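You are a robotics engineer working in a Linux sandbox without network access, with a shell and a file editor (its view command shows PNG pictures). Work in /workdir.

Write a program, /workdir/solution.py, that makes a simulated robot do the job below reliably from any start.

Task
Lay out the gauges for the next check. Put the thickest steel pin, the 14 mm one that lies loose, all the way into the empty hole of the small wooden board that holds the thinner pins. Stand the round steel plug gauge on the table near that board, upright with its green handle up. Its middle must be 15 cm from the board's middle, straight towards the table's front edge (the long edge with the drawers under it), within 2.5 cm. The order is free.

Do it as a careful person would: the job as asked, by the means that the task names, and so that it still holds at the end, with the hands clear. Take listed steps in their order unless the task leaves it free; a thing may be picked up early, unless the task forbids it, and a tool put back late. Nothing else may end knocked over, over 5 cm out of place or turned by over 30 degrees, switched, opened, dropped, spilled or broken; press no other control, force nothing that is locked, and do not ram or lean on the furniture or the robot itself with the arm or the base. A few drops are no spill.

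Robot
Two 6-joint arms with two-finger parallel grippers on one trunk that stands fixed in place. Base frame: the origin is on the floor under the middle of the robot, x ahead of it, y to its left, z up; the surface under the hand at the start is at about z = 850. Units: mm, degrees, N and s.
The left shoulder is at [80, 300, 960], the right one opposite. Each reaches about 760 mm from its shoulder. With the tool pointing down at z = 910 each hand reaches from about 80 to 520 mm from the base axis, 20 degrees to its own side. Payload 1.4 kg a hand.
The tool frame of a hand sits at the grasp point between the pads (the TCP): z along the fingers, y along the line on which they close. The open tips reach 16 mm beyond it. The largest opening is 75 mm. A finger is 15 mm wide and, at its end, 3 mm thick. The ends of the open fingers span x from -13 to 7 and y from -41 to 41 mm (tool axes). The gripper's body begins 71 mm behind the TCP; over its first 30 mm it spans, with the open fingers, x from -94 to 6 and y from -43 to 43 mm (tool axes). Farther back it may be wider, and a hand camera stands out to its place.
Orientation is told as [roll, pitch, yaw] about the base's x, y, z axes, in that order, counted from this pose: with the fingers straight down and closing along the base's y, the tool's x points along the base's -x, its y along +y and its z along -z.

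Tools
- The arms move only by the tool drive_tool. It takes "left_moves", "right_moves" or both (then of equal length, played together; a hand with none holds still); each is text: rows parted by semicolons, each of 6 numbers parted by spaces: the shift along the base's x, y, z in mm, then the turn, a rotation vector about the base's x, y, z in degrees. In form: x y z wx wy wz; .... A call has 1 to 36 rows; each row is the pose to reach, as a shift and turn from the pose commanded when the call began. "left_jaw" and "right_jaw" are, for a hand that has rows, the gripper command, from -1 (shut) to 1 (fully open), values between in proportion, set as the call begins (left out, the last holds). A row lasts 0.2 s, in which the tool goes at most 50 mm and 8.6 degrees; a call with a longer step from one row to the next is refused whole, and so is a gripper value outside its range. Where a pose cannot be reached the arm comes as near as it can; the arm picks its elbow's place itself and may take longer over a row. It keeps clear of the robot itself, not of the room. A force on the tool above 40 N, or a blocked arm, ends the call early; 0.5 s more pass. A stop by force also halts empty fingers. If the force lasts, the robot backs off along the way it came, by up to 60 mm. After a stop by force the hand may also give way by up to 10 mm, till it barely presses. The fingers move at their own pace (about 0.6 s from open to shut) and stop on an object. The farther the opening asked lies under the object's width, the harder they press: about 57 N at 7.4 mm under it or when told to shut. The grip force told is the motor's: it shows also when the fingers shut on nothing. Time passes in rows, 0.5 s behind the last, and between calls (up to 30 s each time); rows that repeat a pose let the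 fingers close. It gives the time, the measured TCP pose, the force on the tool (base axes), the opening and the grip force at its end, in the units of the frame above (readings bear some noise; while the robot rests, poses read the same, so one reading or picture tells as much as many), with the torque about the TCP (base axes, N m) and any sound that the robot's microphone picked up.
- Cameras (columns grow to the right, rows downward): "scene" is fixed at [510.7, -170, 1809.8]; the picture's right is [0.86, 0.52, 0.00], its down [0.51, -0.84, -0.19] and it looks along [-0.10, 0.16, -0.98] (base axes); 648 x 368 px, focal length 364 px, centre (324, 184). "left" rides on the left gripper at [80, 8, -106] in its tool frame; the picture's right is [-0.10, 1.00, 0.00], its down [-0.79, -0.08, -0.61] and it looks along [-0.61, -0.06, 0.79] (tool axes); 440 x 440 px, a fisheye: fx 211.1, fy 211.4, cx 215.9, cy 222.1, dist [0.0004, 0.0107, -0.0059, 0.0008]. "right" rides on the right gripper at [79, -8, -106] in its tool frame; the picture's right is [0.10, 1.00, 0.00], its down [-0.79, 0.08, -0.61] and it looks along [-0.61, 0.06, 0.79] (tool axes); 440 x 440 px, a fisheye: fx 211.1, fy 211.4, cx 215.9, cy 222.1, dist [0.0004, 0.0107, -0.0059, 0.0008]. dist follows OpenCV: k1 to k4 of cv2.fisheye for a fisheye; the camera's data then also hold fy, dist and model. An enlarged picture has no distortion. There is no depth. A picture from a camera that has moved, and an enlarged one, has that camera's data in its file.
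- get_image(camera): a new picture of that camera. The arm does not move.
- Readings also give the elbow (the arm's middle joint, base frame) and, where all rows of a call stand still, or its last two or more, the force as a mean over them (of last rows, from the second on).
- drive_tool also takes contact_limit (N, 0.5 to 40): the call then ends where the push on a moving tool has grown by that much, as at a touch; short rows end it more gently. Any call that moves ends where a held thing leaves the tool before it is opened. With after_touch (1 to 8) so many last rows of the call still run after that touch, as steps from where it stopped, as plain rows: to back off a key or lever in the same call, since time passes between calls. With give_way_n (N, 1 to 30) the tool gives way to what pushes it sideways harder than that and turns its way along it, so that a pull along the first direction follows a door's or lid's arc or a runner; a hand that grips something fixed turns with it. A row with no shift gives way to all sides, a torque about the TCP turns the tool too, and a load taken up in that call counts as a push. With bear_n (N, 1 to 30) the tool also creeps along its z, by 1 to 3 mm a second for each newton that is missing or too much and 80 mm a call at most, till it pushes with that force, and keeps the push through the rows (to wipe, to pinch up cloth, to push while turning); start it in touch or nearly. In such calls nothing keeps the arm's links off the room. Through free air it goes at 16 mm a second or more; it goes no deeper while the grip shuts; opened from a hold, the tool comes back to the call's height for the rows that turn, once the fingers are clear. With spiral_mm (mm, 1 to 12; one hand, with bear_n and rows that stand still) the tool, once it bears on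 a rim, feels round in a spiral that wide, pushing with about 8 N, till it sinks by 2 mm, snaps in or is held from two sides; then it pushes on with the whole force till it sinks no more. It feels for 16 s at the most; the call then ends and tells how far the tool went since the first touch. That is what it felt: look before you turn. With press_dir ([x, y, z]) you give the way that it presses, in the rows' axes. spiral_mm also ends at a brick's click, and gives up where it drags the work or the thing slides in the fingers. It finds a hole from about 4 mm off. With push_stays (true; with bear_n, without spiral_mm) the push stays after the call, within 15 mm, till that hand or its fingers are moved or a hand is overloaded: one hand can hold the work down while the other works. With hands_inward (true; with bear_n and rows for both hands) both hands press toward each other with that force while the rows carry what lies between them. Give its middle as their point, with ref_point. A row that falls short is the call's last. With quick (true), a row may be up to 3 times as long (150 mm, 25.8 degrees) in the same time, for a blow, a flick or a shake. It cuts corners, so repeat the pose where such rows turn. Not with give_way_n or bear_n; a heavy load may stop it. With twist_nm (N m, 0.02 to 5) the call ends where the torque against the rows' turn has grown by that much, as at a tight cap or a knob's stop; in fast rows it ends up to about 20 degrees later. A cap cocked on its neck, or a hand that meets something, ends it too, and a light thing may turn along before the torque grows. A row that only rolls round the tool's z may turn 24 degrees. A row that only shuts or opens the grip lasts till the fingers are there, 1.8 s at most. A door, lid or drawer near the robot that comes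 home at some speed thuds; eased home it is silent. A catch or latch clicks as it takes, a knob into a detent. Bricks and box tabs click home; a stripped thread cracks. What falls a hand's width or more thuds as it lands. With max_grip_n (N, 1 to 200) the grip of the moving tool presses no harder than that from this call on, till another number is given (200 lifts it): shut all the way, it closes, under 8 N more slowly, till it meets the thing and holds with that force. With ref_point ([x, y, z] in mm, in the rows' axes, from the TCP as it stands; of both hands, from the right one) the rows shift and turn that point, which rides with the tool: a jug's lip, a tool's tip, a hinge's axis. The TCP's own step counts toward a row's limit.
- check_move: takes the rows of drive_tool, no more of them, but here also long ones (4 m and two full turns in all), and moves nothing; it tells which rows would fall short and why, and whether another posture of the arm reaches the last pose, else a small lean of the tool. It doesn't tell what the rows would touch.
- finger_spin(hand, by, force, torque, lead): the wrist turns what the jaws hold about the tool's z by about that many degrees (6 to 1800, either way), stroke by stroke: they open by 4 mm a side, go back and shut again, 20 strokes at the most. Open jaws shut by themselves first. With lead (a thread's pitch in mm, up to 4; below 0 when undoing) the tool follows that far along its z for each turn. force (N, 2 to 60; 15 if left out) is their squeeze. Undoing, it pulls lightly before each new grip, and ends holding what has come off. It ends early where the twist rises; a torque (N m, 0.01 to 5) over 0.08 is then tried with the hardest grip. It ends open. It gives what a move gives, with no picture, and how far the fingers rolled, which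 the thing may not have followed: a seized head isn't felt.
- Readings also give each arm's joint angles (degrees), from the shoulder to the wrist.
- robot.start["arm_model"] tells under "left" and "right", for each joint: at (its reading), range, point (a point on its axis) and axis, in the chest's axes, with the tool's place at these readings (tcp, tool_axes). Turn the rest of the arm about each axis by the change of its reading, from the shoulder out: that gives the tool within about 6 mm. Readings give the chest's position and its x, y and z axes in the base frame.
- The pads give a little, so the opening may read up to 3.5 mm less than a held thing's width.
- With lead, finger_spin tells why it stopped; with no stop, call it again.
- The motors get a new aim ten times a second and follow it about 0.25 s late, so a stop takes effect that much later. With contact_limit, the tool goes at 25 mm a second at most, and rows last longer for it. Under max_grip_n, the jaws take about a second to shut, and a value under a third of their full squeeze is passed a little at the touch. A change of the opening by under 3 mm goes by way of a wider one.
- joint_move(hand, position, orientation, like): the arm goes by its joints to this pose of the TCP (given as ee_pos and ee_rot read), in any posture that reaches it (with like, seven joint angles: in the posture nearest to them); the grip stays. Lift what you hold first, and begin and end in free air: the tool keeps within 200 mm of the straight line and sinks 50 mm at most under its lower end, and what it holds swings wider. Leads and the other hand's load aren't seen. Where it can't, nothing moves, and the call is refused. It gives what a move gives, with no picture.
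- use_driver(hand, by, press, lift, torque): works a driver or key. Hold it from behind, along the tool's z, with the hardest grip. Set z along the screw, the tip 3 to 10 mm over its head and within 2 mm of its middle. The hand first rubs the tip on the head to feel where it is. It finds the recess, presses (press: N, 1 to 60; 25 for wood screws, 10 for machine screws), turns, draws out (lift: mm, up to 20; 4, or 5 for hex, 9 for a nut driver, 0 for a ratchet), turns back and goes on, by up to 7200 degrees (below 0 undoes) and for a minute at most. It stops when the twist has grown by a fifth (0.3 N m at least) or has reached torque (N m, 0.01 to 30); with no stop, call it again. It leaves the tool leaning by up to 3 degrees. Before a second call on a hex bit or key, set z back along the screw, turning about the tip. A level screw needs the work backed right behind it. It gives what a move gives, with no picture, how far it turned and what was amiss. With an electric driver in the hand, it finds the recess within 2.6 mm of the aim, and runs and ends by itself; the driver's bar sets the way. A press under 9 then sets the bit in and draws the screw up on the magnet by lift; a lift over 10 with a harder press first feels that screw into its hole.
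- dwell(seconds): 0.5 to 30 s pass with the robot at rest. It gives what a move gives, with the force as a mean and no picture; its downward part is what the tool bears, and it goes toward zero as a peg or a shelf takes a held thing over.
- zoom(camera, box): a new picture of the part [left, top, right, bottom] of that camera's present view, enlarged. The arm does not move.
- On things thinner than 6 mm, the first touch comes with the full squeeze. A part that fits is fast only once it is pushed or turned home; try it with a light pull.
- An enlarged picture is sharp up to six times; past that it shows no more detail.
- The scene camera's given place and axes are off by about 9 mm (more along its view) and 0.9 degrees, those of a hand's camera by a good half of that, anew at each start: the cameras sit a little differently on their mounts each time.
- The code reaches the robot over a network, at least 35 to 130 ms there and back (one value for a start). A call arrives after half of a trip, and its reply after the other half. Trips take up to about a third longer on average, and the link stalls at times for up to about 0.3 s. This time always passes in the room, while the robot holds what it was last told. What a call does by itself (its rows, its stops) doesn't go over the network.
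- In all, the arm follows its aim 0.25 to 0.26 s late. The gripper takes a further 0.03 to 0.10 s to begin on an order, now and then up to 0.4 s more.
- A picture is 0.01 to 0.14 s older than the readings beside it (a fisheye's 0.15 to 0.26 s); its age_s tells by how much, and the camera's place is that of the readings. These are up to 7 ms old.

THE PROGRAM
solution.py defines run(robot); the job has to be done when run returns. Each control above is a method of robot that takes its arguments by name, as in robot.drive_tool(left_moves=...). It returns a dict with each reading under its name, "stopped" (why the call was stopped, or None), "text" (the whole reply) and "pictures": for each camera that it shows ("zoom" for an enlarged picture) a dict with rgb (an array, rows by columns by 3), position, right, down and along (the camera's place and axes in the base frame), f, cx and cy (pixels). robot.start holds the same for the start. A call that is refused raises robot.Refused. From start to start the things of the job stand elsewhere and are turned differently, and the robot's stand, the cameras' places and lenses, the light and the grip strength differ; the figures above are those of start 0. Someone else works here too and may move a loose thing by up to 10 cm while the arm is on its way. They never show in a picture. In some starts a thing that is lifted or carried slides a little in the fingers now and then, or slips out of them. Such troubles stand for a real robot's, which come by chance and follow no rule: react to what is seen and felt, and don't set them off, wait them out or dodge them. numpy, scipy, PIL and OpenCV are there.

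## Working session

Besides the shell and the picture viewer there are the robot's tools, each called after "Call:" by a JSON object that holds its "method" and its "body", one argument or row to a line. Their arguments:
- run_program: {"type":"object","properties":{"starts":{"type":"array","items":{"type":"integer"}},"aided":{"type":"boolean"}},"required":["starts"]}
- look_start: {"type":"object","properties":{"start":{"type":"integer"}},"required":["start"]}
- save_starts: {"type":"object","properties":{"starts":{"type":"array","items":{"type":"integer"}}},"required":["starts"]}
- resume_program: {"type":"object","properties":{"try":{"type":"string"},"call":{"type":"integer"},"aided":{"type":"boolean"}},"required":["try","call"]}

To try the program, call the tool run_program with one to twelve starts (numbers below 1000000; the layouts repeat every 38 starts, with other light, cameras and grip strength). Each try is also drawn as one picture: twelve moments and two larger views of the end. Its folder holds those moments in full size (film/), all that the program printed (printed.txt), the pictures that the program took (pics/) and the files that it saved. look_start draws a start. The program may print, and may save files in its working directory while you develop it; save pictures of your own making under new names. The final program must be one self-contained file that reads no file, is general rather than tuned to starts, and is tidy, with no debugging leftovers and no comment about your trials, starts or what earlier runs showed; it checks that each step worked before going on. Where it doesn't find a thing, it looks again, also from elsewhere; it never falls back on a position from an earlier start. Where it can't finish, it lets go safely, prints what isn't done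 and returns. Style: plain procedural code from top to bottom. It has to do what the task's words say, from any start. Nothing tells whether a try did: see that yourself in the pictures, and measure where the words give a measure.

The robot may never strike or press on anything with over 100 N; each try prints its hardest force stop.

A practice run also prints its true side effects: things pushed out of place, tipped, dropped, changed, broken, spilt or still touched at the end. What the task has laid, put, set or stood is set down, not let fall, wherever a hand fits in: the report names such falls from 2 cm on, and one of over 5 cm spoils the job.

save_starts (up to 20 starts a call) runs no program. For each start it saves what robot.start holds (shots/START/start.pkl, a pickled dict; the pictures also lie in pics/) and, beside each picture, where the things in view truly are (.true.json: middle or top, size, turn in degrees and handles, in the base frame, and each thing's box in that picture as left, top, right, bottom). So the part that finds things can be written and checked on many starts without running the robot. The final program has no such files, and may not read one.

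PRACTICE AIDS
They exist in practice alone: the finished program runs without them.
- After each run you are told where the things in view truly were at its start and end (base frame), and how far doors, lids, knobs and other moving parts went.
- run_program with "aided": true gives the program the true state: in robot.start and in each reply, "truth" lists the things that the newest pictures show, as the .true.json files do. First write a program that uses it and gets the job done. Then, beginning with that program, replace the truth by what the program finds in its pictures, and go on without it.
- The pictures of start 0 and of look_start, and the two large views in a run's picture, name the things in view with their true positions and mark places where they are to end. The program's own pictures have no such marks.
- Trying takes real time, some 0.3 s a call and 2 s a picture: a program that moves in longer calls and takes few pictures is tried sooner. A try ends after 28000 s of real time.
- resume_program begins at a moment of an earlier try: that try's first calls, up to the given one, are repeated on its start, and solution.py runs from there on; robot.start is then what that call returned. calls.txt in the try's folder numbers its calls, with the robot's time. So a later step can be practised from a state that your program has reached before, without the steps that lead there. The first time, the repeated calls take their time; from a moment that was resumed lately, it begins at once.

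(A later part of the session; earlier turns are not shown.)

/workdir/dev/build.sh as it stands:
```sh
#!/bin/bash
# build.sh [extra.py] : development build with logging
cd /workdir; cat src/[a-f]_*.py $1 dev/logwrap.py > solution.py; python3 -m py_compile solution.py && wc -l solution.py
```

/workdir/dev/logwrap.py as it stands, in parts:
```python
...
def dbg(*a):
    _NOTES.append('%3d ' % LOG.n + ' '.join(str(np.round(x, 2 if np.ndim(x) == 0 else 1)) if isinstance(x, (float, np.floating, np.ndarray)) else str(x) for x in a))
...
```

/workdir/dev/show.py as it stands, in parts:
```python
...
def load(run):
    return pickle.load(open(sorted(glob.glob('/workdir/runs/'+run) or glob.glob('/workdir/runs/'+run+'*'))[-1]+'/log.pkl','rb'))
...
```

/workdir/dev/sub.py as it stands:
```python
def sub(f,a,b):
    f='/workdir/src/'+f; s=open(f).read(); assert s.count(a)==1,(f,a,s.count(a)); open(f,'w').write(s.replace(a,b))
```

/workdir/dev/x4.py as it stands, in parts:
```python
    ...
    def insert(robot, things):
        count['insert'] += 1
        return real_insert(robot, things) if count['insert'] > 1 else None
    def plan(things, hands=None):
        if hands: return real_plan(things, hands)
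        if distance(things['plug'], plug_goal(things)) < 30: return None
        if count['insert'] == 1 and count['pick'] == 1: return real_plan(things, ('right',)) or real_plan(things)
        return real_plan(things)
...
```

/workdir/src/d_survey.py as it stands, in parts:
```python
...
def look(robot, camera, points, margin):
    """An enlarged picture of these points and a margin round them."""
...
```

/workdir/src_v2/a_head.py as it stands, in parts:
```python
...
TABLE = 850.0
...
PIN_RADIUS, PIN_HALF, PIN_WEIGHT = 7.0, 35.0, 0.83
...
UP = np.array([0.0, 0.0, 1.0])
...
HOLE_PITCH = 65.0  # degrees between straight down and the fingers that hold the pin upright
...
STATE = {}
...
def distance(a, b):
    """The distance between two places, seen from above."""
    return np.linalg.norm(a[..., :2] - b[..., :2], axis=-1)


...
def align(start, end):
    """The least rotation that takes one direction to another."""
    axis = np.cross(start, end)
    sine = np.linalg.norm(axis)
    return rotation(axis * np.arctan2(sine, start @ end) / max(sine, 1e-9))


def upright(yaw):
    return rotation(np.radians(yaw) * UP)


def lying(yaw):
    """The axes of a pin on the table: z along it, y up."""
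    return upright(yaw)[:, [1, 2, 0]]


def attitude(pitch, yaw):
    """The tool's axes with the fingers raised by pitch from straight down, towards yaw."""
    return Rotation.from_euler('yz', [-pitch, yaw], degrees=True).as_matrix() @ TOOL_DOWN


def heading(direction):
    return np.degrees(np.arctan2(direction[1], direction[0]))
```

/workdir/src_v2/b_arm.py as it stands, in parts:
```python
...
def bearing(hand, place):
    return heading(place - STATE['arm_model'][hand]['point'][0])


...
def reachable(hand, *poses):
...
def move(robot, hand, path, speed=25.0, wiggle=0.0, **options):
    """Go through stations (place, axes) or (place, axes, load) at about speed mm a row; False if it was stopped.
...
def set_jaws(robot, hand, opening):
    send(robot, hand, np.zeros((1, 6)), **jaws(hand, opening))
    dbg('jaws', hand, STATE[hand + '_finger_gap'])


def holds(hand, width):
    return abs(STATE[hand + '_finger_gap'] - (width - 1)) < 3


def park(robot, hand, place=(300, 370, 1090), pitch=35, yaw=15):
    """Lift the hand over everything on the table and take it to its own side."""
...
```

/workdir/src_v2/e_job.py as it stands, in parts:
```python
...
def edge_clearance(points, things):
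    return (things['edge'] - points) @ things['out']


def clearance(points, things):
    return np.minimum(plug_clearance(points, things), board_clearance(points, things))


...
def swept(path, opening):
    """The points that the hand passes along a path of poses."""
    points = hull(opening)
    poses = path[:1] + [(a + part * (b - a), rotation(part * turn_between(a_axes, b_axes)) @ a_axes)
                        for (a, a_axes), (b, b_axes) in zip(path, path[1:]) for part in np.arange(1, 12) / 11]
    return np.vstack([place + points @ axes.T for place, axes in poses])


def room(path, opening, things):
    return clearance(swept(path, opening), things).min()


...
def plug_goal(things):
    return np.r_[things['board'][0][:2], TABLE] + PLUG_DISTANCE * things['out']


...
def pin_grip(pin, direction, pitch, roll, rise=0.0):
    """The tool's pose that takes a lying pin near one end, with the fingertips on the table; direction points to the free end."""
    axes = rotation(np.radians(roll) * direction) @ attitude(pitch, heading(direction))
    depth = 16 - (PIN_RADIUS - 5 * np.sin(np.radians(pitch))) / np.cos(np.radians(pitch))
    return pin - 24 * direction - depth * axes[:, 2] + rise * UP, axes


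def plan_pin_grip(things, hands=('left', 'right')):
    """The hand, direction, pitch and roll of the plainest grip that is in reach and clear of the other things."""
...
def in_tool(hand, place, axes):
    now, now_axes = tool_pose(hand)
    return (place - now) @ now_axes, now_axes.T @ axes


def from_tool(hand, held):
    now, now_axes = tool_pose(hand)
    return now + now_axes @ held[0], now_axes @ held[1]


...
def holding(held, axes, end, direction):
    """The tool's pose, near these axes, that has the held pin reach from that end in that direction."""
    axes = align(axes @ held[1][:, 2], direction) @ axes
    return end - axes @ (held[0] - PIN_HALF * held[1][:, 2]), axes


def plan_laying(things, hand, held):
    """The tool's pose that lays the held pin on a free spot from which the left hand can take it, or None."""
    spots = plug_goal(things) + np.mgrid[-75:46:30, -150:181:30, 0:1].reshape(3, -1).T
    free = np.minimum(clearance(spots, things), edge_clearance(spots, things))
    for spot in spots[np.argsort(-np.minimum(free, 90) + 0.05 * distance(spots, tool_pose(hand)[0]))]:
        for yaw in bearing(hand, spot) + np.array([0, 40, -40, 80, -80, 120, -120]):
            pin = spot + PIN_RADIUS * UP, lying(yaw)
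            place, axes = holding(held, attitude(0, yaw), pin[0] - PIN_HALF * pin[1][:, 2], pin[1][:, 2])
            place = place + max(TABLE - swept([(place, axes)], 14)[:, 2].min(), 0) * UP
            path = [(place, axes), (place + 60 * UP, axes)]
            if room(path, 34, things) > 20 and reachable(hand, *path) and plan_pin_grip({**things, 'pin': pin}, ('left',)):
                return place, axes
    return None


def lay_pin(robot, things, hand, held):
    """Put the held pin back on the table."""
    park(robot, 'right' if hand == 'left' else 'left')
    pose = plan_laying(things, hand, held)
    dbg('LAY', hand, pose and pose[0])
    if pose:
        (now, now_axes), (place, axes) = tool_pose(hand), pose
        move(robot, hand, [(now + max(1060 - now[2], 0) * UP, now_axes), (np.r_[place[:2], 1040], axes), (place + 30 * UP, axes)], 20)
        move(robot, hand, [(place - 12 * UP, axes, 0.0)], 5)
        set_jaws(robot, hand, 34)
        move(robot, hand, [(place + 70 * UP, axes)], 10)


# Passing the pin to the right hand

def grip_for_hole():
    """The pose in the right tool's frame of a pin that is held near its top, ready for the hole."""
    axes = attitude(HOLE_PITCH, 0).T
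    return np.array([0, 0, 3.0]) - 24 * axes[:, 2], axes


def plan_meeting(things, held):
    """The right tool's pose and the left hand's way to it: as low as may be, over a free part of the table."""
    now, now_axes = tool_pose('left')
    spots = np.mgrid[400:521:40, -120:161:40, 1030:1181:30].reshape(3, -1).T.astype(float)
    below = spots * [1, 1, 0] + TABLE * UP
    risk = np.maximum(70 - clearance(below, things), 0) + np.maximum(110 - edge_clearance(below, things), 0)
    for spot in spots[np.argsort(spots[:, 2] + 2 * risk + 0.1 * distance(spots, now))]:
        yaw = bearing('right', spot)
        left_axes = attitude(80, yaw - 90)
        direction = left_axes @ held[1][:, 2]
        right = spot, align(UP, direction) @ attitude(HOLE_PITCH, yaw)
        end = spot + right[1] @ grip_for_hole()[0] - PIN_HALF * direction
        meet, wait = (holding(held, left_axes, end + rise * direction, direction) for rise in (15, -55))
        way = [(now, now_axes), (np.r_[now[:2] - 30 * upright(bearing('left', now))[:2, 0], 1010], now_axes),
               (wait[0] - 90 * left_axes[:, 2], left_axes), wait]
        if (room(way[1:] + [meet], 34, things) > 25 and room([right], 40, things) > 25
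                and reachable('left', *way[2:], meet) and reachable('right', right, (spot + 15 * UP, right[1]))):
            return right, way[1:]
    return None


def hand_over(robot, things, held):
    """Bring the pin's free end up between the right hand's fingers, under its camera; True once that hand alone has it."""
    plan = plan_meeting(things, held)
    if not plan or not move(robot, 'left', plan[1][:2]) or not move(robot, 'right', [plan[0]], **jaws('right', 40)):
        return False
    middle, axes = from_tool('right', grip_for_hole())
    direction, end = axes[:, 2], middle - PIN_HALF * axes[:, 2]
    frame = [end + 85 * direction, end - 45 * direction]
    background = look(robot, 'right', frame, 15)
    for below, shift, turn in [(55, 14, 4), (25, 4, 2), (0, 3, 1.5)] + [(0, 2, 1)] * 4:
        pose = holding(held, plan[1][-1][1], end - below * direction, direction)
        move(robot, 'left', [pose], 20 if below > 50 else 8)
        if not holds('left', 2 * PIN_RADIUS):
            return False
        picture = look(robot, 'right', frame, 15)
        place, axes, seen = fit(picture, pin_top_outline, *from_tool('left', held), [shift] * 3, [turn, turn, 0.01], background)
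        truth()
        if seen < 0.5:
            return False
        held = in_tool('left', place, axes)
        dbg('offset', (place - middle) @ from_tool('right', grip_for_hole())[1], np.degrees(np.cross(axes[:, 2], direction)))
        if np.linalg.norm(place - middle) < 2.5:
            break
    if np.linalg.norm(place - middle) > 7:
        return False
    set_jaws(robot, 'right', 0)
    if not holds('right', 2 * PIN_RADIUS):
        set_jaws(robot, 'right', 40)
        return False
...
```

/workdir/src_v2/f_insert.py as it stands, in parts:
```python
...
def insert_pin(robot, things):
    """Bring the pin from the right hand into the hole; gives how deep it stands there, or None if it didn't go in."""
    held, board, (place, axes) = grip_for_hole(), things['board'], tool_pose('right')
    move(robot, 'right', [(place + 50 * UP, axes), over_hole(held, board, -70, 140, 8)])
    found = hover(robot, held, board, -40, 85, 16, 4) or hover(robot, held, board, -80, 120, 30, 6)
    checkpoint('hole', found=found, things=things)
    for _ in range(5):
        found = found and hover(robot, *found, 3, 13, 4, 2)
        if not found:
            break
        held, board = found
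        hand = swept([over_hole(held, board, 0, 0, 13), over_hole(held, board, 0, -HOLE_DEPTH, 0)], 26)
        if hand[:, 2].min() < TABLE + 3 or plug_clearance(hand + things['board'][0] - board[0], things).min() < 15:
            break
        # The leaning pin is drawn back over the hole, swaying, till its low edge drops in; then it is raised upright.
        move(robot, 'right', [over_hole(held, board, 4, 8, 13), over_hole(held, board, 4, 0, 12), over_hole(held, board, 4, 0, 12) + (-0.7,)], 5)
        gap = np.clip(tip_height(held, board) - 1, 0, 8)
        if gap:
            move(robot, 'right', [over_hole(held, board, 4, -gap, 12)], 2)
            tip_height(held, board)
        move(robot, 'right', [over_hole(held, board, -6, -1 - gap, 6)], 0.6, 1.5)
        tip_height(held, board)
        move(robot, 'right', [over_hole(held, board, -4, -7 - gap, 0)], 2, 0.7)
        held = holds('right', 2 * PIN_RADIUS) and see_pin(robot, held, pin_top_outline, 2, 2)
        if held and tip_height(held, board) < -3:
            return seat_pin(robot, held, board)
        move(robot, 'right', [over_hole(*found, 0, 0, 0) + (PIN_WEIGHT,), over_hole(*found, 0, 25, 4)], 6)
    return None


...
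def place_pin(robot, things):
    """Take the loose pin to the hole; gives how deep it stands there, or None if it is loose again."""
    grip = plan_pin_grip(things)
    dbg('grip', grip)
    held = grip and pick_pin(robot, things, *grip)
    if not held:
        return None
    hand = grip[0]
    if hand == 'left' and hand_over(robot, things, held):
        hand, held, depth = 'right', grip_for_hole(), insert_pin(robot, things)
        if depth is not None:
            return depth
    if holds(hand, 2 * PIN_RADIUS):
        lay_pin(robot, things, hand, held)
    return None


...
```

```bash
cd /workdir; python3 - <<'EOF'
import sys; sys.path.insert(0,'dev')
from sub import sub
s=open('src/e_job.py').read()
a=s.index('def plan_meeting'); b=s.index('def hand_over')
s=s[:a]+'''def plan_meeting(things, held):
    """The right tool's pose and the left hand's way to it: low, over a free part of the table and far from its edge."""
    now, now_axes = tool_pose('left')
    spots = np.mgrid[400:561:40, -120:201:40, 1045:1196:30].reshape(3, -1).T.astype(float)
    below = spots * [1, 1, 0] + TABLE * UP
    risk = np.maximum(70 - clearance(below, things), 0) + np.maximum(155 - edge_clearance(below, things), 0)
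    for spot in spots[np.argsort(spots[:, 2] + 2 * risk + 0.1 * distance(spots, now))]:
        yaw = bearing('right', spot)
        for swing, height in ((120, 945), (120, 1010), (90, 1010)):
            left_axes = attitude(80, yaw - swing)
            direction = left_axes @ held[1][:, 2]
            right = spot, align(UP, direction) @ attitude(HOLE_PITCH, yaw)
            end = spot + right[1] @ grip_for_hole()[0] - PIN_HALF * direction
            meet, wait = (holding(held, left_axes, end + rise * direction, direction) for rise in (15, -55))
            way = [(np.r_[now[:2], height], now_axes), (wait[0] - 45 * left_axes[:, 2], left_axes), wait]
            if (room(way + [meet], 34, things) > 20 and room([right], 40, things) > 25
                    and reachable('left', *way[1:], meet) and reachable('right', right, (spot + 15 * UP, right[1]))):
                return right, way
    return None


'''+s[b:]
a=s.index('def plan_laying'); b=s.index('# Passing the pin')
s=s[:a]+'''def plan_laying(things, hand, held):
    """The tool's pose that lays the held pin on a free spot, if possible one well within the left hand's reach, or None."""
    spots = plug_goal(things) + np.mgrid[-75:46:30, -150:181:30, 0:1].reshape(3, -1).T
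    free, anywhere = np.minimum(clearance(spots, things), edge_clearance(spots, things)), None
    for spot in spots[np.argsort(-np.minimum(free, 90) - 0.05 * spots[:, 1])]:
        for yaw in bearing(hand, spot) + np.array([0, 40, -40, 80, -80, 120, -120]):
            pin, pin_axes = spot + PIN_RADIUS * UP, lying(yaw)
            place, axes = holding(held, attitude(0, yaw), pin - PIN_HALF * pin_axes[:, 2], pin_axes[:, 2])
            place = place + max(TABLE - swept([(place, axes)], 14)[:, 2].min(), 0) * UP
            path = [(place, axes), (place + 60 * UP, axes)]
            if room(path, 34, things) > 20 and reachable(hand, *path):
                if plan_pin_grip({**things, 'pin': (pin + 30 * upright(bearing('left', pin))[:, 0], pin_axes)}, ('left',)):
                    return place, axes
                anywhere = anywhere or (place, axes)
    return anywhere


def lay_pin(robot, things, hand, held):
    """Put the held pin back on the table."""
    park(robot, 'right' if hand == 'left' else 'left')
    pose = plan_laying(things, hand, held)
    dbg('LAY', hand, pose and pose[0])
    if not pose:
        return
    (now, now_axes), (place, axes) = tool_pose(hand), pose
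    for height in (935, 990, 1060):
        way = [(np.r_[now[:2], max(now[2] + 20, height)], now_axes), (np.r_[place[:2], height], axes)]
        if room(way, 34, things) > 45:
            break
    if move(robot, hand, way + [(place + 30 * UP, axes)], 20):
        move(robot, hand, [(place - 12 * UP, axes, 0.0)], 5)
        set_jaws(robot, hand, 34)
        move(robot, hand, [(place + 70 * UP, axes)], 10)


'''+s[b:]
open('src/e_job.py','w').write(s)
sub('e_job.py','''    middle, axes = from_tool('right', grip_for_hole())
    direction, end = axes[:, 2], middle - PIN_HALF * axes[:, 2]
    frame = [end + 85 * direction, end - 45 * direction]
    background = look(robot, 'right', frame, 15)
    for below, shift, turn in [(55, 14, 4), (25, 4, 2), (0, 3, 1.5)] + [(0, 2, 1)] * 4:
        pose = holding(held, plan[1][-1][1], end - below * direction, direction)
        move(robot, 'left', [pose], 20 if below > 50 else 8)
''','''    middle, axes = from_tool('right', grip_for_hole())
    direction = axes[:, 2]
    frame = [middle + 50 * direction, middle - 80 * direction]
    background = look(robot, 'right', frame, 15)
    for below, shift, turn in [(55, 14, 4), (25, 5, 2), (0, 3, 1.5)] + [(0, 2, 1)] * 4:
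        move(robot, 'left', [holding(held, plan[1][-1][1], middle - (PIN_HALF + below) * direction, direction)], 12 if below > 50 else 8)
''')
sub('e_job.py',"        held = in_tool('left', place, axes)\n","        held, middle = in_tool('left', place, axes), from_tool('right', grip_for_hole())[0]\n")
sub('f_insert.py',"[(place + 50 * UP, axes), over_hole","[(place + max(1085 - place[2], 0) * UP, axes), over_hole")
sub('f_insert.py','''    if holds(hand, 2 * PIN_RADIUS):
        lay_pin(robot, things, hand, held)
''','''    for _ in range(3):
        if holds(hand, 2 * PIN_RADIUS):
            lay_pin(robot, things, hand, held)
''')
EOF
cat > dev/t18.py <<'EOF'
import pickle,json,glob,time
exec(''.join(open(f).read() for f in sorted(glob.glob('/workdir/src/[a-f]_*.py'))))
np.set_printoptions(precision=0,suppress=True,linewidth=200)
st=pickle.load(open('/workdir/shots/0/start.pkl','rb')); STATE.update(st)
for h in('left','right'): STATE[h+' error']=(np.zeros(3),np.eye(3))
for b in ((680,80),(580,-20),(580,80),(680,-20)):
  board=(np.array([*b,880.]),np.eye(3)); print(b)
  for dx,dy,yaw in((0,0,0),(70,70,30),(0,100,-40),(70,-40,80),(-70,0,0),(-60,-80,0)):
    things={'board':board,'plug':np.array([b[0]-150,b[1],850.]),'edge':np.array([b[0]-298,0,850.]),'out':np.array([-1.,0,0]),'pin':(np.array([b[0]-195+dx,b[1]+120+dy,857.]),lying(yaw))}
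    g=plan_pin_grip(things)
    if not g or g[0]!='left': print('   ',dx,dy,g); continue
    P,A=pin_grip(things['pin'][0],*g[1:]); held=((things['pin'][0]-P)@A,A.T@lying(heading(g[1])))
    tool_pose=lambda h:(P+35*UP,A)
    t=time.time(); m=plan_meeting(things,held)
    print('   ',dx,dy,g[2:],m and (m[0][0]-[*b,0],m[1][0][0][2],m[1][1][0]-[*b,0],round(swept(m[1],34)[:,2].min())),round(time.time()-t,1))
  for hand,held in (('right',grip_for_hole()),('left',((np.array([24*-.99,0,12.])),attitude(8,0).T@lying(0))),('right',((np.array([24*-.99,0,12.])),attitude(8,0).T@lying(0)))):
    t=time.time(); p=plan_laying(things,hand,held); print('  lay',hand,p and (p[0]-[*b,0],100*p[1][:,2]),round(time.time()-t,1))
EOF
python3 dev/t18.py | sed 's/array//g; s/np.float64//g'
```

```text
(680, 80)
    0 0 (8, 0) (([-160.,  120., 1045.]), (945.0), ([-184.,  204.,  956.]), 870) 0.1
    70 70 (15, 0) (([-160.,  120., 1045.]), (945.0), ([-188.,  216.,  961.]), 875) 0.1
    0 100 (8, 0) (([-160.,  120., 1045.]), (945.0), ([-184.,  204.,  956.]), 870) 0.1
    70 -40 (8, 10) (([-160.,  120., 1045.]), (945.0), ([-184.,  204.,  956.]), 870) 0.1
    -70 0 (8, 0) (([-160.,  120., 1045.]), (945.0), ([-184.,  204.,  956.]), 870) 0.1
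    -60 -80 (8, 0) (([-160.,  120., 1045.]), (945.0), ([-184.,  204.,  956.]), 870) 0.1
  lay right (([-217., -108.,  867.]), ([ 37., -20., -91.])) 0.3
  lay left (([-220.,  182.,  867.]), ([ 14.,  -1., -99.])) 0.0
  lay right (([-217., -162.,  867.]), ([ 12.,   7., -99.])) 0.5
(580, -20)
    0 0 (8, 0) (([-140.,  140., 1045.]), (945.0), ([-165.,  224.,  956.]), 870) 0.0
    70 70 (8, 0) (([-140.,  180., 1045.]), (945.0), ([-168.,  263.,  956.]), 870) 0.0
    0 100 (8, 0) (([-140.,  220., 1045.]), (945.0), ([-172.,  301.,  956.]), 870) 0.0
    70 -40 (8, 0) (([-140.,  140., 1045.]), (945.0), ([-165.,  224.,  956.]), 870) 0.0
    -70 0 (8, 0) (([-140.,  140., 1045.]), (945.0), ([-165.,  224.,  956.]), 870) 0.0
    -60 -80 (8, 0) (([-140.,  140., 1045.]), (945.0), ([-165.,  224.,  956.]), 870) 0.0
  lay right (([-220.,  153.,  867.]), ([ 42.,  -5., -91.])) 0.1
  lay left (([-218.,  190.,  867.]), ([ 13.,  -6., -99.])) 0.0
  lay right (([-218., -131.,  867.]), ([ 12.,   6., -99.])) 0.4
(580, 80)
    0 0 (8, 0) (([-140.,  120., 1045.]), (945.0), ([-172.,  201.,  956.]), 870) 0.0
    70 70 (8, 0) (([-140.,  120., 1045.]), (945.0), ([-172.,  201.,  956.]), 870) 0.0
    0 100 (8, 0) (([-140.,  120., 1045.]), (945.0), ([-172.,  201.,  956.]), 870) 0.0
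    70 -40 (8, 0) (([-140.,  120., 1045.]), (945.0), ([-172.,  201.,  956.]), 870) 0.0
    -70 0 (8, 0) (([-140.,  120., 1045.]), (945.0), ([-172.,  201.,  956.]), 870) 0.0
    -60 -80 (8, 0) (([-140.,  120., 1045.]), (945.0), ([-172.,  201.,  956.]), 870) 0.0
  lay right (([-219., -111.,  867.]), ([ 39., -15., -91.])) 0.3
  lay left (([-220.,  183.,  867.]), ([ 14.,  -2., -99.])) 0.0
  lay right (([-215., -136.,  867.]), ([ 11.,   9., -99.])) 0.3
(680, -20)
    0 0 (8, 0) (([-120.,  140., 1045.]), (945.0), ([-133.,  226.,  956.]), 870) 0.0
    70 70 (22, 0) (([-120.,  140., 1045.]), (945.0), ([-137.,  250.,  967.]), 881) 0.0
    0 100 (8, 0) (([-120.,  180., 1045.]), (945.0), ([-137.,  266.,  956.]), 870) 0.0
    70 -40 (8, 20) (([-120.,  140., 1045.]), (945.0), ([-133.,  226.,  956.]), 870) 0.0
    -70 0 (8, 0) (([-120.,  140., 1045.]), (945.0), ([-133.,  226.,  956.]), 870) 0.0
    -60 -80 (8, 0) (([-120.,  140., 1045.]), (945.0), ([-133.,  226.,  956.]), 870) 0.0
  lay right (([-249.,   97.,  867.]), ([ 40., -12., -91.])) 2.3
  lay left (([-219.,  188.,  867.]), ([ 13.,  -4., -99.])) 0.0
  lay right (([-219., -112.,  867.]), ([ 13.,  -5., -99.])) 0.9
```

```bash
cd /workdir; dev/build.sh
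```

```text
1011 solution.py
```

Call:
{"method": "run_program", "body": {
  "starts": [21,24,25,27,28,29,30,31],
  "aided": true
}}

```text
start 21: the program ran to its end; ended at 189 s after 109 calls; force stops 0; side effects: none; picture: runs/022_start21/film.png
truly, at the start (base frame, mm): pin gauge middle [435.0, 200.0, 857.0], turned -90.0 degrees; 14 mm hole top [630.0, 16.0, 858.0], turned -90.0 degrees; plug gauge middle [557.0, -155.0, 912.0], turned -12.0 degrees; loading table top [690.0, 321.0, 850.0], turned -90.0 degrees; tool holder middle [380.0, -455.0, 937.0], turned -90.0 degrees; tool holder rack middle [485.0, -455.0, 881.0], turned 0.0 degrees; tool holder middle [520.0, -455.0, 945.0], turned -90.0 degrees; tool holder middle [590.0, -455.0, 949.0], turned -90.0 degrees; pin gauge middle [630.0, 144.0, 893.0], turned -90.0 degrees; pin gauge middle [630.0, 112.0, 893.0], turned -90.0 degrees; pin gauge middle [630.0, 80.0, 893.0], turned -90.0 degrees; pin gauge block middle [630.0, 80.0, 865.0], turned -90.0 degrees; right table drawer middle [482.0, -10.0, 726.0], slid to 0.0 (shut 0.0, open 320.0); pin gauge middle [630.0, 48.0, 893.0], turned -90.0 degrees; left table drawer middle [482.0, 640.0, 726.0], slid to 0.0 (shut 0.0, open 320.0); bronze sleeve middle [825.0, -300.0, 877.0], turned -70.0 degrees
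truly, at the end (base frame, mm): pin gauge middle [625.0, 14.0, 893.0], turned 180.0 degrees; 14 mm hole top [625.0, 14.0, 858.0], turned -92.0 degrees; plug gauge middle [477.0, 78.0, 912.0], turned 20.0 degrees; loading table top [690.0, 321.0, 850.0], turned -90.0 degrees; tool holder middle [380.0, -455.0, 937.0], turned -90.0 degrees; tool holder middle [520.0, -455.0, 945.0], turned -90.0 degrees; tool holder rack middle [485.0, -455.0, 881.0], turned 0.0 degrees; tool holder middle [590.0, -455.0, 949.0], turned -90.0 degrees
truly, parts that move: right table drawer slides from 0 (shut) to 320 (open) mm: 0 at the start, 0 to 0 on the way, 0 at the end; left table drawer slides from 0 (shut) to 320 (open) mm: 0 at the start, 0 to 0 on the way, 0 at the end; cycle start button slides from 0 (shut) to 4 (open) mm: -0 at the start, -0 to -0 on the way, -0 at the end

start 24: the program ran to its end; ended at 145 s after 86 calls; force stops 0; side effects: none; picture: runs/022_start24/film.png
truly, at the start (base frame, mm): pin gauge middle [385.0, 150.0, 857.0], turned -90.0 degrees; 14 mm hole top [580.0, -34.0, 858.0], turned -90.0 degrees; plug gauge middle [426.0, -99.0, 912.0], turned 110.0 degrees; loading table top [640.0, 271.0, 850.0], turned -90.0 degrees; tool holder rack middle [435.0, -505.0, 881.0], turned 0.0 degrees; tool holder middle [330.0, -505.0, 937.0], turned -90.0 degrees; tool holder middle [470.0, -505.0, 945.0], turned -90.0 degrees; tool holder middle [540.0, -505.0, 949.0], turned -90.0 degrees; pin gauge middle [580.0, 94.0, 893.0], turned -90.0 degrees; right table drawer middle [432.0, -60.0, 726.0], slid to 0.0 (shut 0.0, open 320.0); pin gauge middle [580.0, 62.0, 893.0], turned -90.0 degrees; pin gauge middle [580.0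, 30.0, 893.0], turned -90.0 degrees; pin gauge block middle [580.0, 30.0, 865.0], turned -90.0 degrees; left table drawer middle [432.0, 590.0, 726.0], slid to 0.0 (shut 0.0, open 320.0); pin gauge middle [580.0, -2.0, 893.0], turned -90.0 degrees; bronze sleeve middle [775.0, -350.0, 877.0], turned -70.0 degrees
truly, at the end (base frame, mm): pin gauge middle [579.0, -34.0, 893.0], turned 174.0 degrees; 14 mm hole top [579.0, -34.0, 858.0], turned -90.0 degrees; plug gauge middle [430.0, 34.0, 912.0], turned 123.0 degrees; loading table top [640.0, 271.0, 850.0], turned -90.0 degrees; tool holder middle [330.0, -505.0, 937.0], turned -90.0 degrees; tool holder middle [470.0, -505.0, 945.0], turned -90.0 degrees; tool holder rack middle [435.0, -505.0, 881.0], turned 0.0 degrees; tool holder middle [540.0, -505.0, 949.0], turned -90.0 degrees; left table drawer middle [432.0, 590.0, 726.0], slid to 0.0 (shut 0.0, open 320.0); pin gauge middle [580.0, 94.0, 893.0], turned -90.0 degrees
truly, parts that move: right table drawer slides from 0 (shut) to 320 (open) mm: 0 at the start, 0 to 0 on the way, 0 at the end; left table drawer slides from 0 (shut) to 320 (open) mm: 0 at the start, 0 to 0 on the way, 0 at the end

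start 25: the program ran to its end; ended at 215 s after 136 calls; force stops 0; side effects: none; picture: runs/022_start25/film.png
truly, at the start (base frame, mm): pin gauge middle [385.0, 200.0, 857.0], turned -90.0 degrees; 14 mm hole top [580.0, 16.0, 858.0], turned -90.0 degrees; plug gauge middle [563.0, -177.0, 912.0], turned 108.0 degrees; loading table top [640.0, 321.0, 850.0], turned -90.0 degrees; tool holder rack middle [435.0, -455.0, 881.0], turned 0.0 degrees; tool holder middle [330.0, -455.0, 937.0], turned -90.0 degrees; tool holder middle [470.0, -455.0, 945.0], turned -90.0 degrees; tool holder middle [540.0, -455.0, 949.0], turned -90.0 degrees; pin gauge middle [580.0, 144.0, 893.0], turned -90.0 degrees; pin gauge middle [580.0, 112.0, 893.0], turned -90.0 degrees; pin gauge middle [580.0, 80.0, 893.0], turned -90.0 degrees; pin gauge block middle [580.0, 80.0, 865.0], turned -90.0 degrees; pin gauge middle [580.0, 48.0, 893.0], turned -90.0 degrees; right table drawer middle [432.0, -10.0, 726.0], slid to 0.0 (shut 0.0, open 320.0); left table drawer middle [432.0, 640.0, 726.0], slid to 0.0 (shut 0.0, open 320.0); bronze sleeve middle [775.0, -300.0, 877.0], turned -70.0 degrees
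truly, at the end (base frame, mm): pin gauge middle [598.0, 19.0, 893.0], turned 177.0 degrees; 14 mm hole top [598.0, 19.0, 858.0], turned -93.0 degrees; plug gauge middle [446.0, 85.0, 912.0], turned 144.0 degrees; loading table top [640.0, 321.0, 850.0], turned -90.0 degrees; tool holder middle [330.0, -455.0, 937.0], turned -90.0 degrees; tool holder middle [470.0, -455.0, 945.0], turned -90.0 degrees; tool holder rack middle [435.0, -455.0, 881.0], turned 0.0 degrees; tool holder middle [540.0, -455.0, 949.0], turned -90.0 degrees; pin gauge middle [606.0, 146.0, 893.0], turned -91.0 degrees; pin gauge middle [604.0, 115.0, 893.0], turned -93.0 degrees
truly, parts that move: right table drawer slides from 0 (shut) to 320 (open) mm: 0 at the start, 0 to 0 on the way, 0 at the end; left table drawer slides from 0 (shut) to 320 (open) mm: 0 at the start, 0 to 0 on the way, 0 at the end; cycle start button slides from 0 (shut) to 4 (open) mm: -0 at the start, -0 to -0 on the way, -0 at the end; tilt minus button slides from 0 (shut) to 4 (open) mm: -0 at the start, -0 to -0 on the way, -0 at the end

start 27: the program ran to its end; ended at 186 s after 110 calls; force stops 0; side effects: none; picture: runs/022_start27/film.png
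truly, at the start (base frame, mm): pin gauge middle [435.0, 150.0, 857.0], turned -90.0 degrees; 14 mm hole top [630.0, -34.0, 858.0], turned -90.0 degrees; plug gauge middle [575.0, -150.0, 912.0], turned -56.0 degrees; loading table top [690.0, 271.0, 850.0], turned -90.0 degrees; tool holder middle [380.0, -505.0, 937.0], turned -90.0 degrees; tool holder rack middle [485.0, -505.0, 881.0], turned 0.0 degrees; tool holder middle [520.0, -505.0, 945.0], turned -90.0 degrees; tool holder middle [590.0, -505.0, 949.0], turned -90.0 degrees; right table drawer middle [482.0, -60.0, 726.0], slid to 0.0 (shut 0.0, open 320.0); pin gauge middle [630.0, 94.0, 893.0], turned -90.0 degrees; pin gauge middle [630.0, 62.0, 893.0], turned -90.0 degrees; left table drawer middle [482.0, 590.0, 726.0], slid to 0.0 (shut 0.0, open 320.0); pin gauge middle [630.0, 30.0, 893.0], turned -90.0 degrees; pin gauge block middle [630.0, 30.0, 865.0], turned -90.0 degrees; pin gauge middle [630.0, -2.0, 893.0], turned -90.0 degrees; bronze sleeve middle [825.0, -350.0, 877.0], turned -70.0 degrees
truly, at the end (base frame, mm): pin gauge middle [627.0, -38.0, 893.0], turned 170.0 degrees; 14 mm hole top [627.0, -38.0, 858.0], turned -91.0 degrees; plug gauge middle [479.0, 29.0, 912.0], turned -30.0 degrees; loading table top [690.0, 271.0, 850.0], turned -90.0 degrees; tool holder middle [380.0, -505.0, 937.0], turned -90.0 degrees; tool holder middle [520.0, -505.0, 945.0], turned -90.0 degrees; tool holder rack middle [485.0, -505.0, 881.0], turned 0.0 degrees; tool holder middle [590.0, -505.0, 949.0], turned -90.0 degrees
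truly, parts that move: right table drawer slides from 0 (shut) to 320 (open) mm: 0 at the start, 0 to 0 on the way, 0 at the end; left table drawer slides from 0 (shut) to 320 (open) mm: 0 at the start, 0 to 0 on the way, 0 at the end

start 28: the program ran to its end; ended at 188 s after 107 calls; force stops 0; side effects: none; picture: runs/022_start28/film.png
truly, at the start (base frame, mm): pin gauge middle [435.0, 150.0, 857.0], turned -90.0 degrees; 14 mm hole top [630.0, -34.0, 858.0], turned -90.0 degrees; plug gauge middle [495.0, -72.0, 912.0], turned -115.0 degrees; loading table top [690.0, 271.0, 850.0], turned -90.0 degrees; tool holder middle [380.0, -505.0, 937.0], turned -90.0 degrees; tool holder rack middle [485.0, -505.0, 881.0], turned 0.0 degrees; tool holder middle [520.0, -505.0, 945.0], turned -90.0 degrees; tool holder middle [590.0, -505.0, 949.0], turned -90.0 degrees; right table drawer middle [482.0, -60.0, 726.0], slid to 0.0 (shut 0.0, open 320.0); pin gauge middle [630.0, 94.0, 893.0], turned -90.0 degrees; pin gauge middle [630.0, 62.0, 893.0], turned -90.0 degrees; left table drawer middle [482.0, 590.0, 726.0], slid to 0.0 (shut 0.0, open 320.0); pin gauge middle [630.0, 30.0, 893.0], turned -90.0 degrees; pin gauge block middle [630.0, 30.0, 865.0], turned -90.0 degrees; pin gauge middle [630.0, -2.0, 893.0], turned -90.0 degrees; bronze sleeve middle [825.0, -350.0, 877.0], turned -70.0 degrees
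truly, at the end (base frame, mm): pin gauge middle [625.0, -35.0, 893.0], turned 176.0 degrees; 14 mm hole top [625.0, -36.0, 858.0], turned -92.0 degrees; plug gauge middle [477.0, 26.0, 912.0], turned -96.0 degrees; loading table top [690.0, 271.0, 850.0], turned -90.0 degrees; tool holder middle [380.0, -505.0, 937.0], turned -90.0 degrees; tool holder middle [520.0, -505.0, 945.0], turned -90.0 degrees; tool holder rack middle [485.0, -505.0, 881.0], turned 0.0 degrees; tool holder middle [590.0, -505.0, 949.0], turned -90.0 degrees
truly, parts that move: right table drawer slides from 0 (shut) to 320 (open) mm: 0 at the start, 0 to 0 on the way, 0 at the end; left table drawer slides from 0 (shut) to 320 (open) mm: 0 at the start, 0 to 0 on the way, 0 at the end

start 29: the program ran to its end; ended at 150 s after 87 calls; force stops 0; side effects: none; picture: runs/022_start29/film.png
truly, at the start (base frame, mm): pin gauge middle [385.0, 150.0, 857.0], turned -90.0 degrees; 14 mm hole top [580.0, -34.0, 858.0], turned -90.0 degrees; plug gauge middle [448.0, -271.0, 912.0], turned 122.0 degrees; loading table top [640.0, 271.0, 850.0], turned -90.0 degrees; tool holder middle [330.0, -505.0, 937.0], turned -90.0 degrees; tool holder rack middle [435.0, -505.0, 881.0], turned 0.0 degrees; tool holder middle [470.0, -505.0, 945.0], turned -90.0 degrees; pin gauge middle [580.0, 94.0, 893.0], turned -90.0 degrees; pin gauge middle [580.0, 62.0, 893.0], turned -90.0 degrees; right table drawer middle [432.0, -60.0, 726.0], slid to 0.0 (shut 0.0, open 320.0); tool holder middle [540.0, -505.0, 949.0], turned -90.0 degrees; pin gauge middle [580.0, 30.0, 893.0], turned -90.0 degrees; pin gauge block middle [580.0, 30.0, 865.0], turned -90.0 degrees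; left table drawer middle [432.0, 590.0, 726.0], slid to 0.0 (shut 0.0, open 320.0); pin gauge middle [580.0, -2.0, 893.0], turned -90.0 degrees; parts tray middle [687.0, 625.0, 867.0], turned -90.0 degrees
truly, at the end (base frame, mm): pin gauge middle [576.0, -36.0, 893.0], turned 174.0 degrees; 14 mm hole top [576.0, -37.0, 858.0], turned -92.0 degrees; plug gauge middle [427.0, 26.0, 912.0], turned 158.0 degrees; loading table top [640.0, 271.0, 850.0], turned -90.0 degrees; tool holder middle [330.0, -505.0, 937.0], turned -90.0 degrees; tool holder middle [470.0, -505.0, 945.0], turned -90.0 degrees; tool holder rack middle [435.0, -505.0, 881.0], turned 0.0 degrees; tool holder middle [540.0, -505.0, 949.0], turned -90.0 degrees; pin gauge middle [579.0, 91.0, 893.0], turned -92.0 degrees; left table drawer middle [432.0, 590.0, 726.0], slid to 0.0 (shut 0.0, open 320.0)
truly, parts that move: right table drawer slides from 0 (shut) to 320 (open) mm: 0 at the start, 0 to 0 on the way, 0 at the end; left table drawer slides from 0 (shut) to 320 (open) mm: 0 at the start, 0 to 0 on the way, 0 at the end

start 30: the program ran to its end; ended at 146 s after 85 calls; force stops 0; side effects: none; picture: runs/022_start30/film.png
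truly, at the start (base frame, mm): pin gauge middle [385.0, 100.0, 857.0], turned -90.0 degrees; 14 mm hole top [580.0, -84.0, 858.0], turned -90.0 degrees; plug gauge middle [425.0, -263.0, 912.0], turned 177.0 degrees; loading table top [640.0, 221.0, 850.0], turned -90.0 degrees; tool holder middle [330.0, -555.0, 937.0], turned -90.0 degrees; right table drawer middle [432.0, -110.0, 726.0], slid to 0.0 (shut 0.0, open 320.0); tool holder rack middle [435.0, -555.0, 881.0], turned 0.0 degrees; left table drawer middle [432.0, 540.0, 726.0], slid to 0.0 (shut 0.0, open 320.0); tool holder middle [470.0, -555.0, 945.0], turned -90.0 degrees; pin gauge middle [580.0, 44.0, 893.0], turned -90.0 degrees; pin gauge middle [580.0, 12.0, 893.0], turned -90.0 degrees; tool holder middle [540.0, -555.0, 949.0], turned -90.0 degrees; pin gauge middle [580.0, -20.0, 893.0], turned -90.0 degrees; pin gauge block middle [580.0, -20.0, 865.0], turned -90.0 degrees; pin gauge middle [580.0, -52.0, 893.0], turned -90.0 degrees; parts tray middle [687.0, 575.0, 867.0], turned -90.0 degrees
truly, at the end (base frame, mm): pin gauge middle [574.0, -84.0, 893.0], turned 173.0 degrees; 14 mm hole top [574.0, -84.0, 858.0], turned -92.0 degrees; plug gauge middle [431.0, -16.0, 912.0], turned -152.0 degrees; loading table top [640.0, 221.0, 850.0], turned -90.0 degrees; tool holder middle [330.0, -555.0, 937.0], turned -90.0 degrees; tool holder middle [470.0, -555.0, 945.0], turned -90.0 degrees; tool holder rack middle [435.0, -555.0, 881.0], turned 0.0 degrees; tool holder middle [540.0, -555.0, 949.0], turned -90.0 degrees
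truly, parts that move: right table drawer slides from 0 (shut) to 320 (open) mm: 0 at the start, 0 to 0 on the way, 0 at the end; left table drawer slides from 0 (shut) to 320 (open) mm: 0 at the start, 0 to 0 on the way, 0 at the end

start 31: the program ran to its end; ended at 146 s after 84 calls; force stops 0; side effects: none; picture: runs/022_start31/film.png
truly, at the start (base frame, mm): pin gauge middle [435.0, 150.0, 857.0], turned -90.0 degrees; 14 mm hole top [630.0, -34.0, 858.0], turned -90.0 degrees; plug gauge middle [534.0, -170.0, 912.0], turned 173.0 degrees; loading table top [690.0, 271.0, 850.0], turned -90.0 degrees; tool holder middle [380.0, -505.0, 937.0], turned -90.0 degrees; tool holder rack middle [485.0, -505.0, 881.0], turned 0.0 degrees; tool holder middle [520.0, -505.0, 945.0], turned -90.0 degrees; tool holder middle [590.0, -505.0, 949.0], turned -90.0 degrees; right table drawer middle [482.0, -60.0, 726.0], slid to 0.0 (shut 0.0, open 320.0); pin gauge middle [630.0, 94.0, 893.0], turned -90.0 degrees; pin gauge middle [630.0, 62.0, 893.0], turned -90.0 degrees; left table drawer middle [482.0, 590.0, 726.0], slid to 0.0 (shut 0.0, open 320.0); pin gauge middle [630.0, 30.0, 893.0], turned -90.0 degrees; pin gauge block middle [630.0, 30.0, 865.0], turned -90.0 degrees; pin gauge middle [630.0, -2.0, 893.0], turned -90.0 degrees; bronze sleeve middle [825.0, -350.0, 877.0], turned -70.0 degrees
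truly, at the end (base frame, mm): pin gauge middle [625.0, -37.0, 893.0], turned 174.0 degrees; 14 mm hole top [625.0, -37.0, 858.0], turned -92.0 degrees; plug gauge middle [478.0, 27.0, 912.0], turned -164.0 degrees; loading table top [690.0, 271.0, 850.0], turned -90.0 degrees; tool holder middle [380.0, -505.0, 937.0], turned -90.0 degrees; tool holder middle [520.0, -505.0, 945.0], turned -90.0 degrees; tool holder rack middle [485.0, -505.0, 881.0], turned 0.0 degrees; tool holder middle [590.0, -505.0, 949.0], turned -90.0 degrees
truly, parts that move: right table drawer slides from 0 (shut) to 320 (open) mm: 0 at the start, 0 to 0 on the way, 0 at the end; left table drawer slides from 0 (shut) to 320 (open) mm: 0 at the start, 0 to 0 on the way, 0 at the end
```

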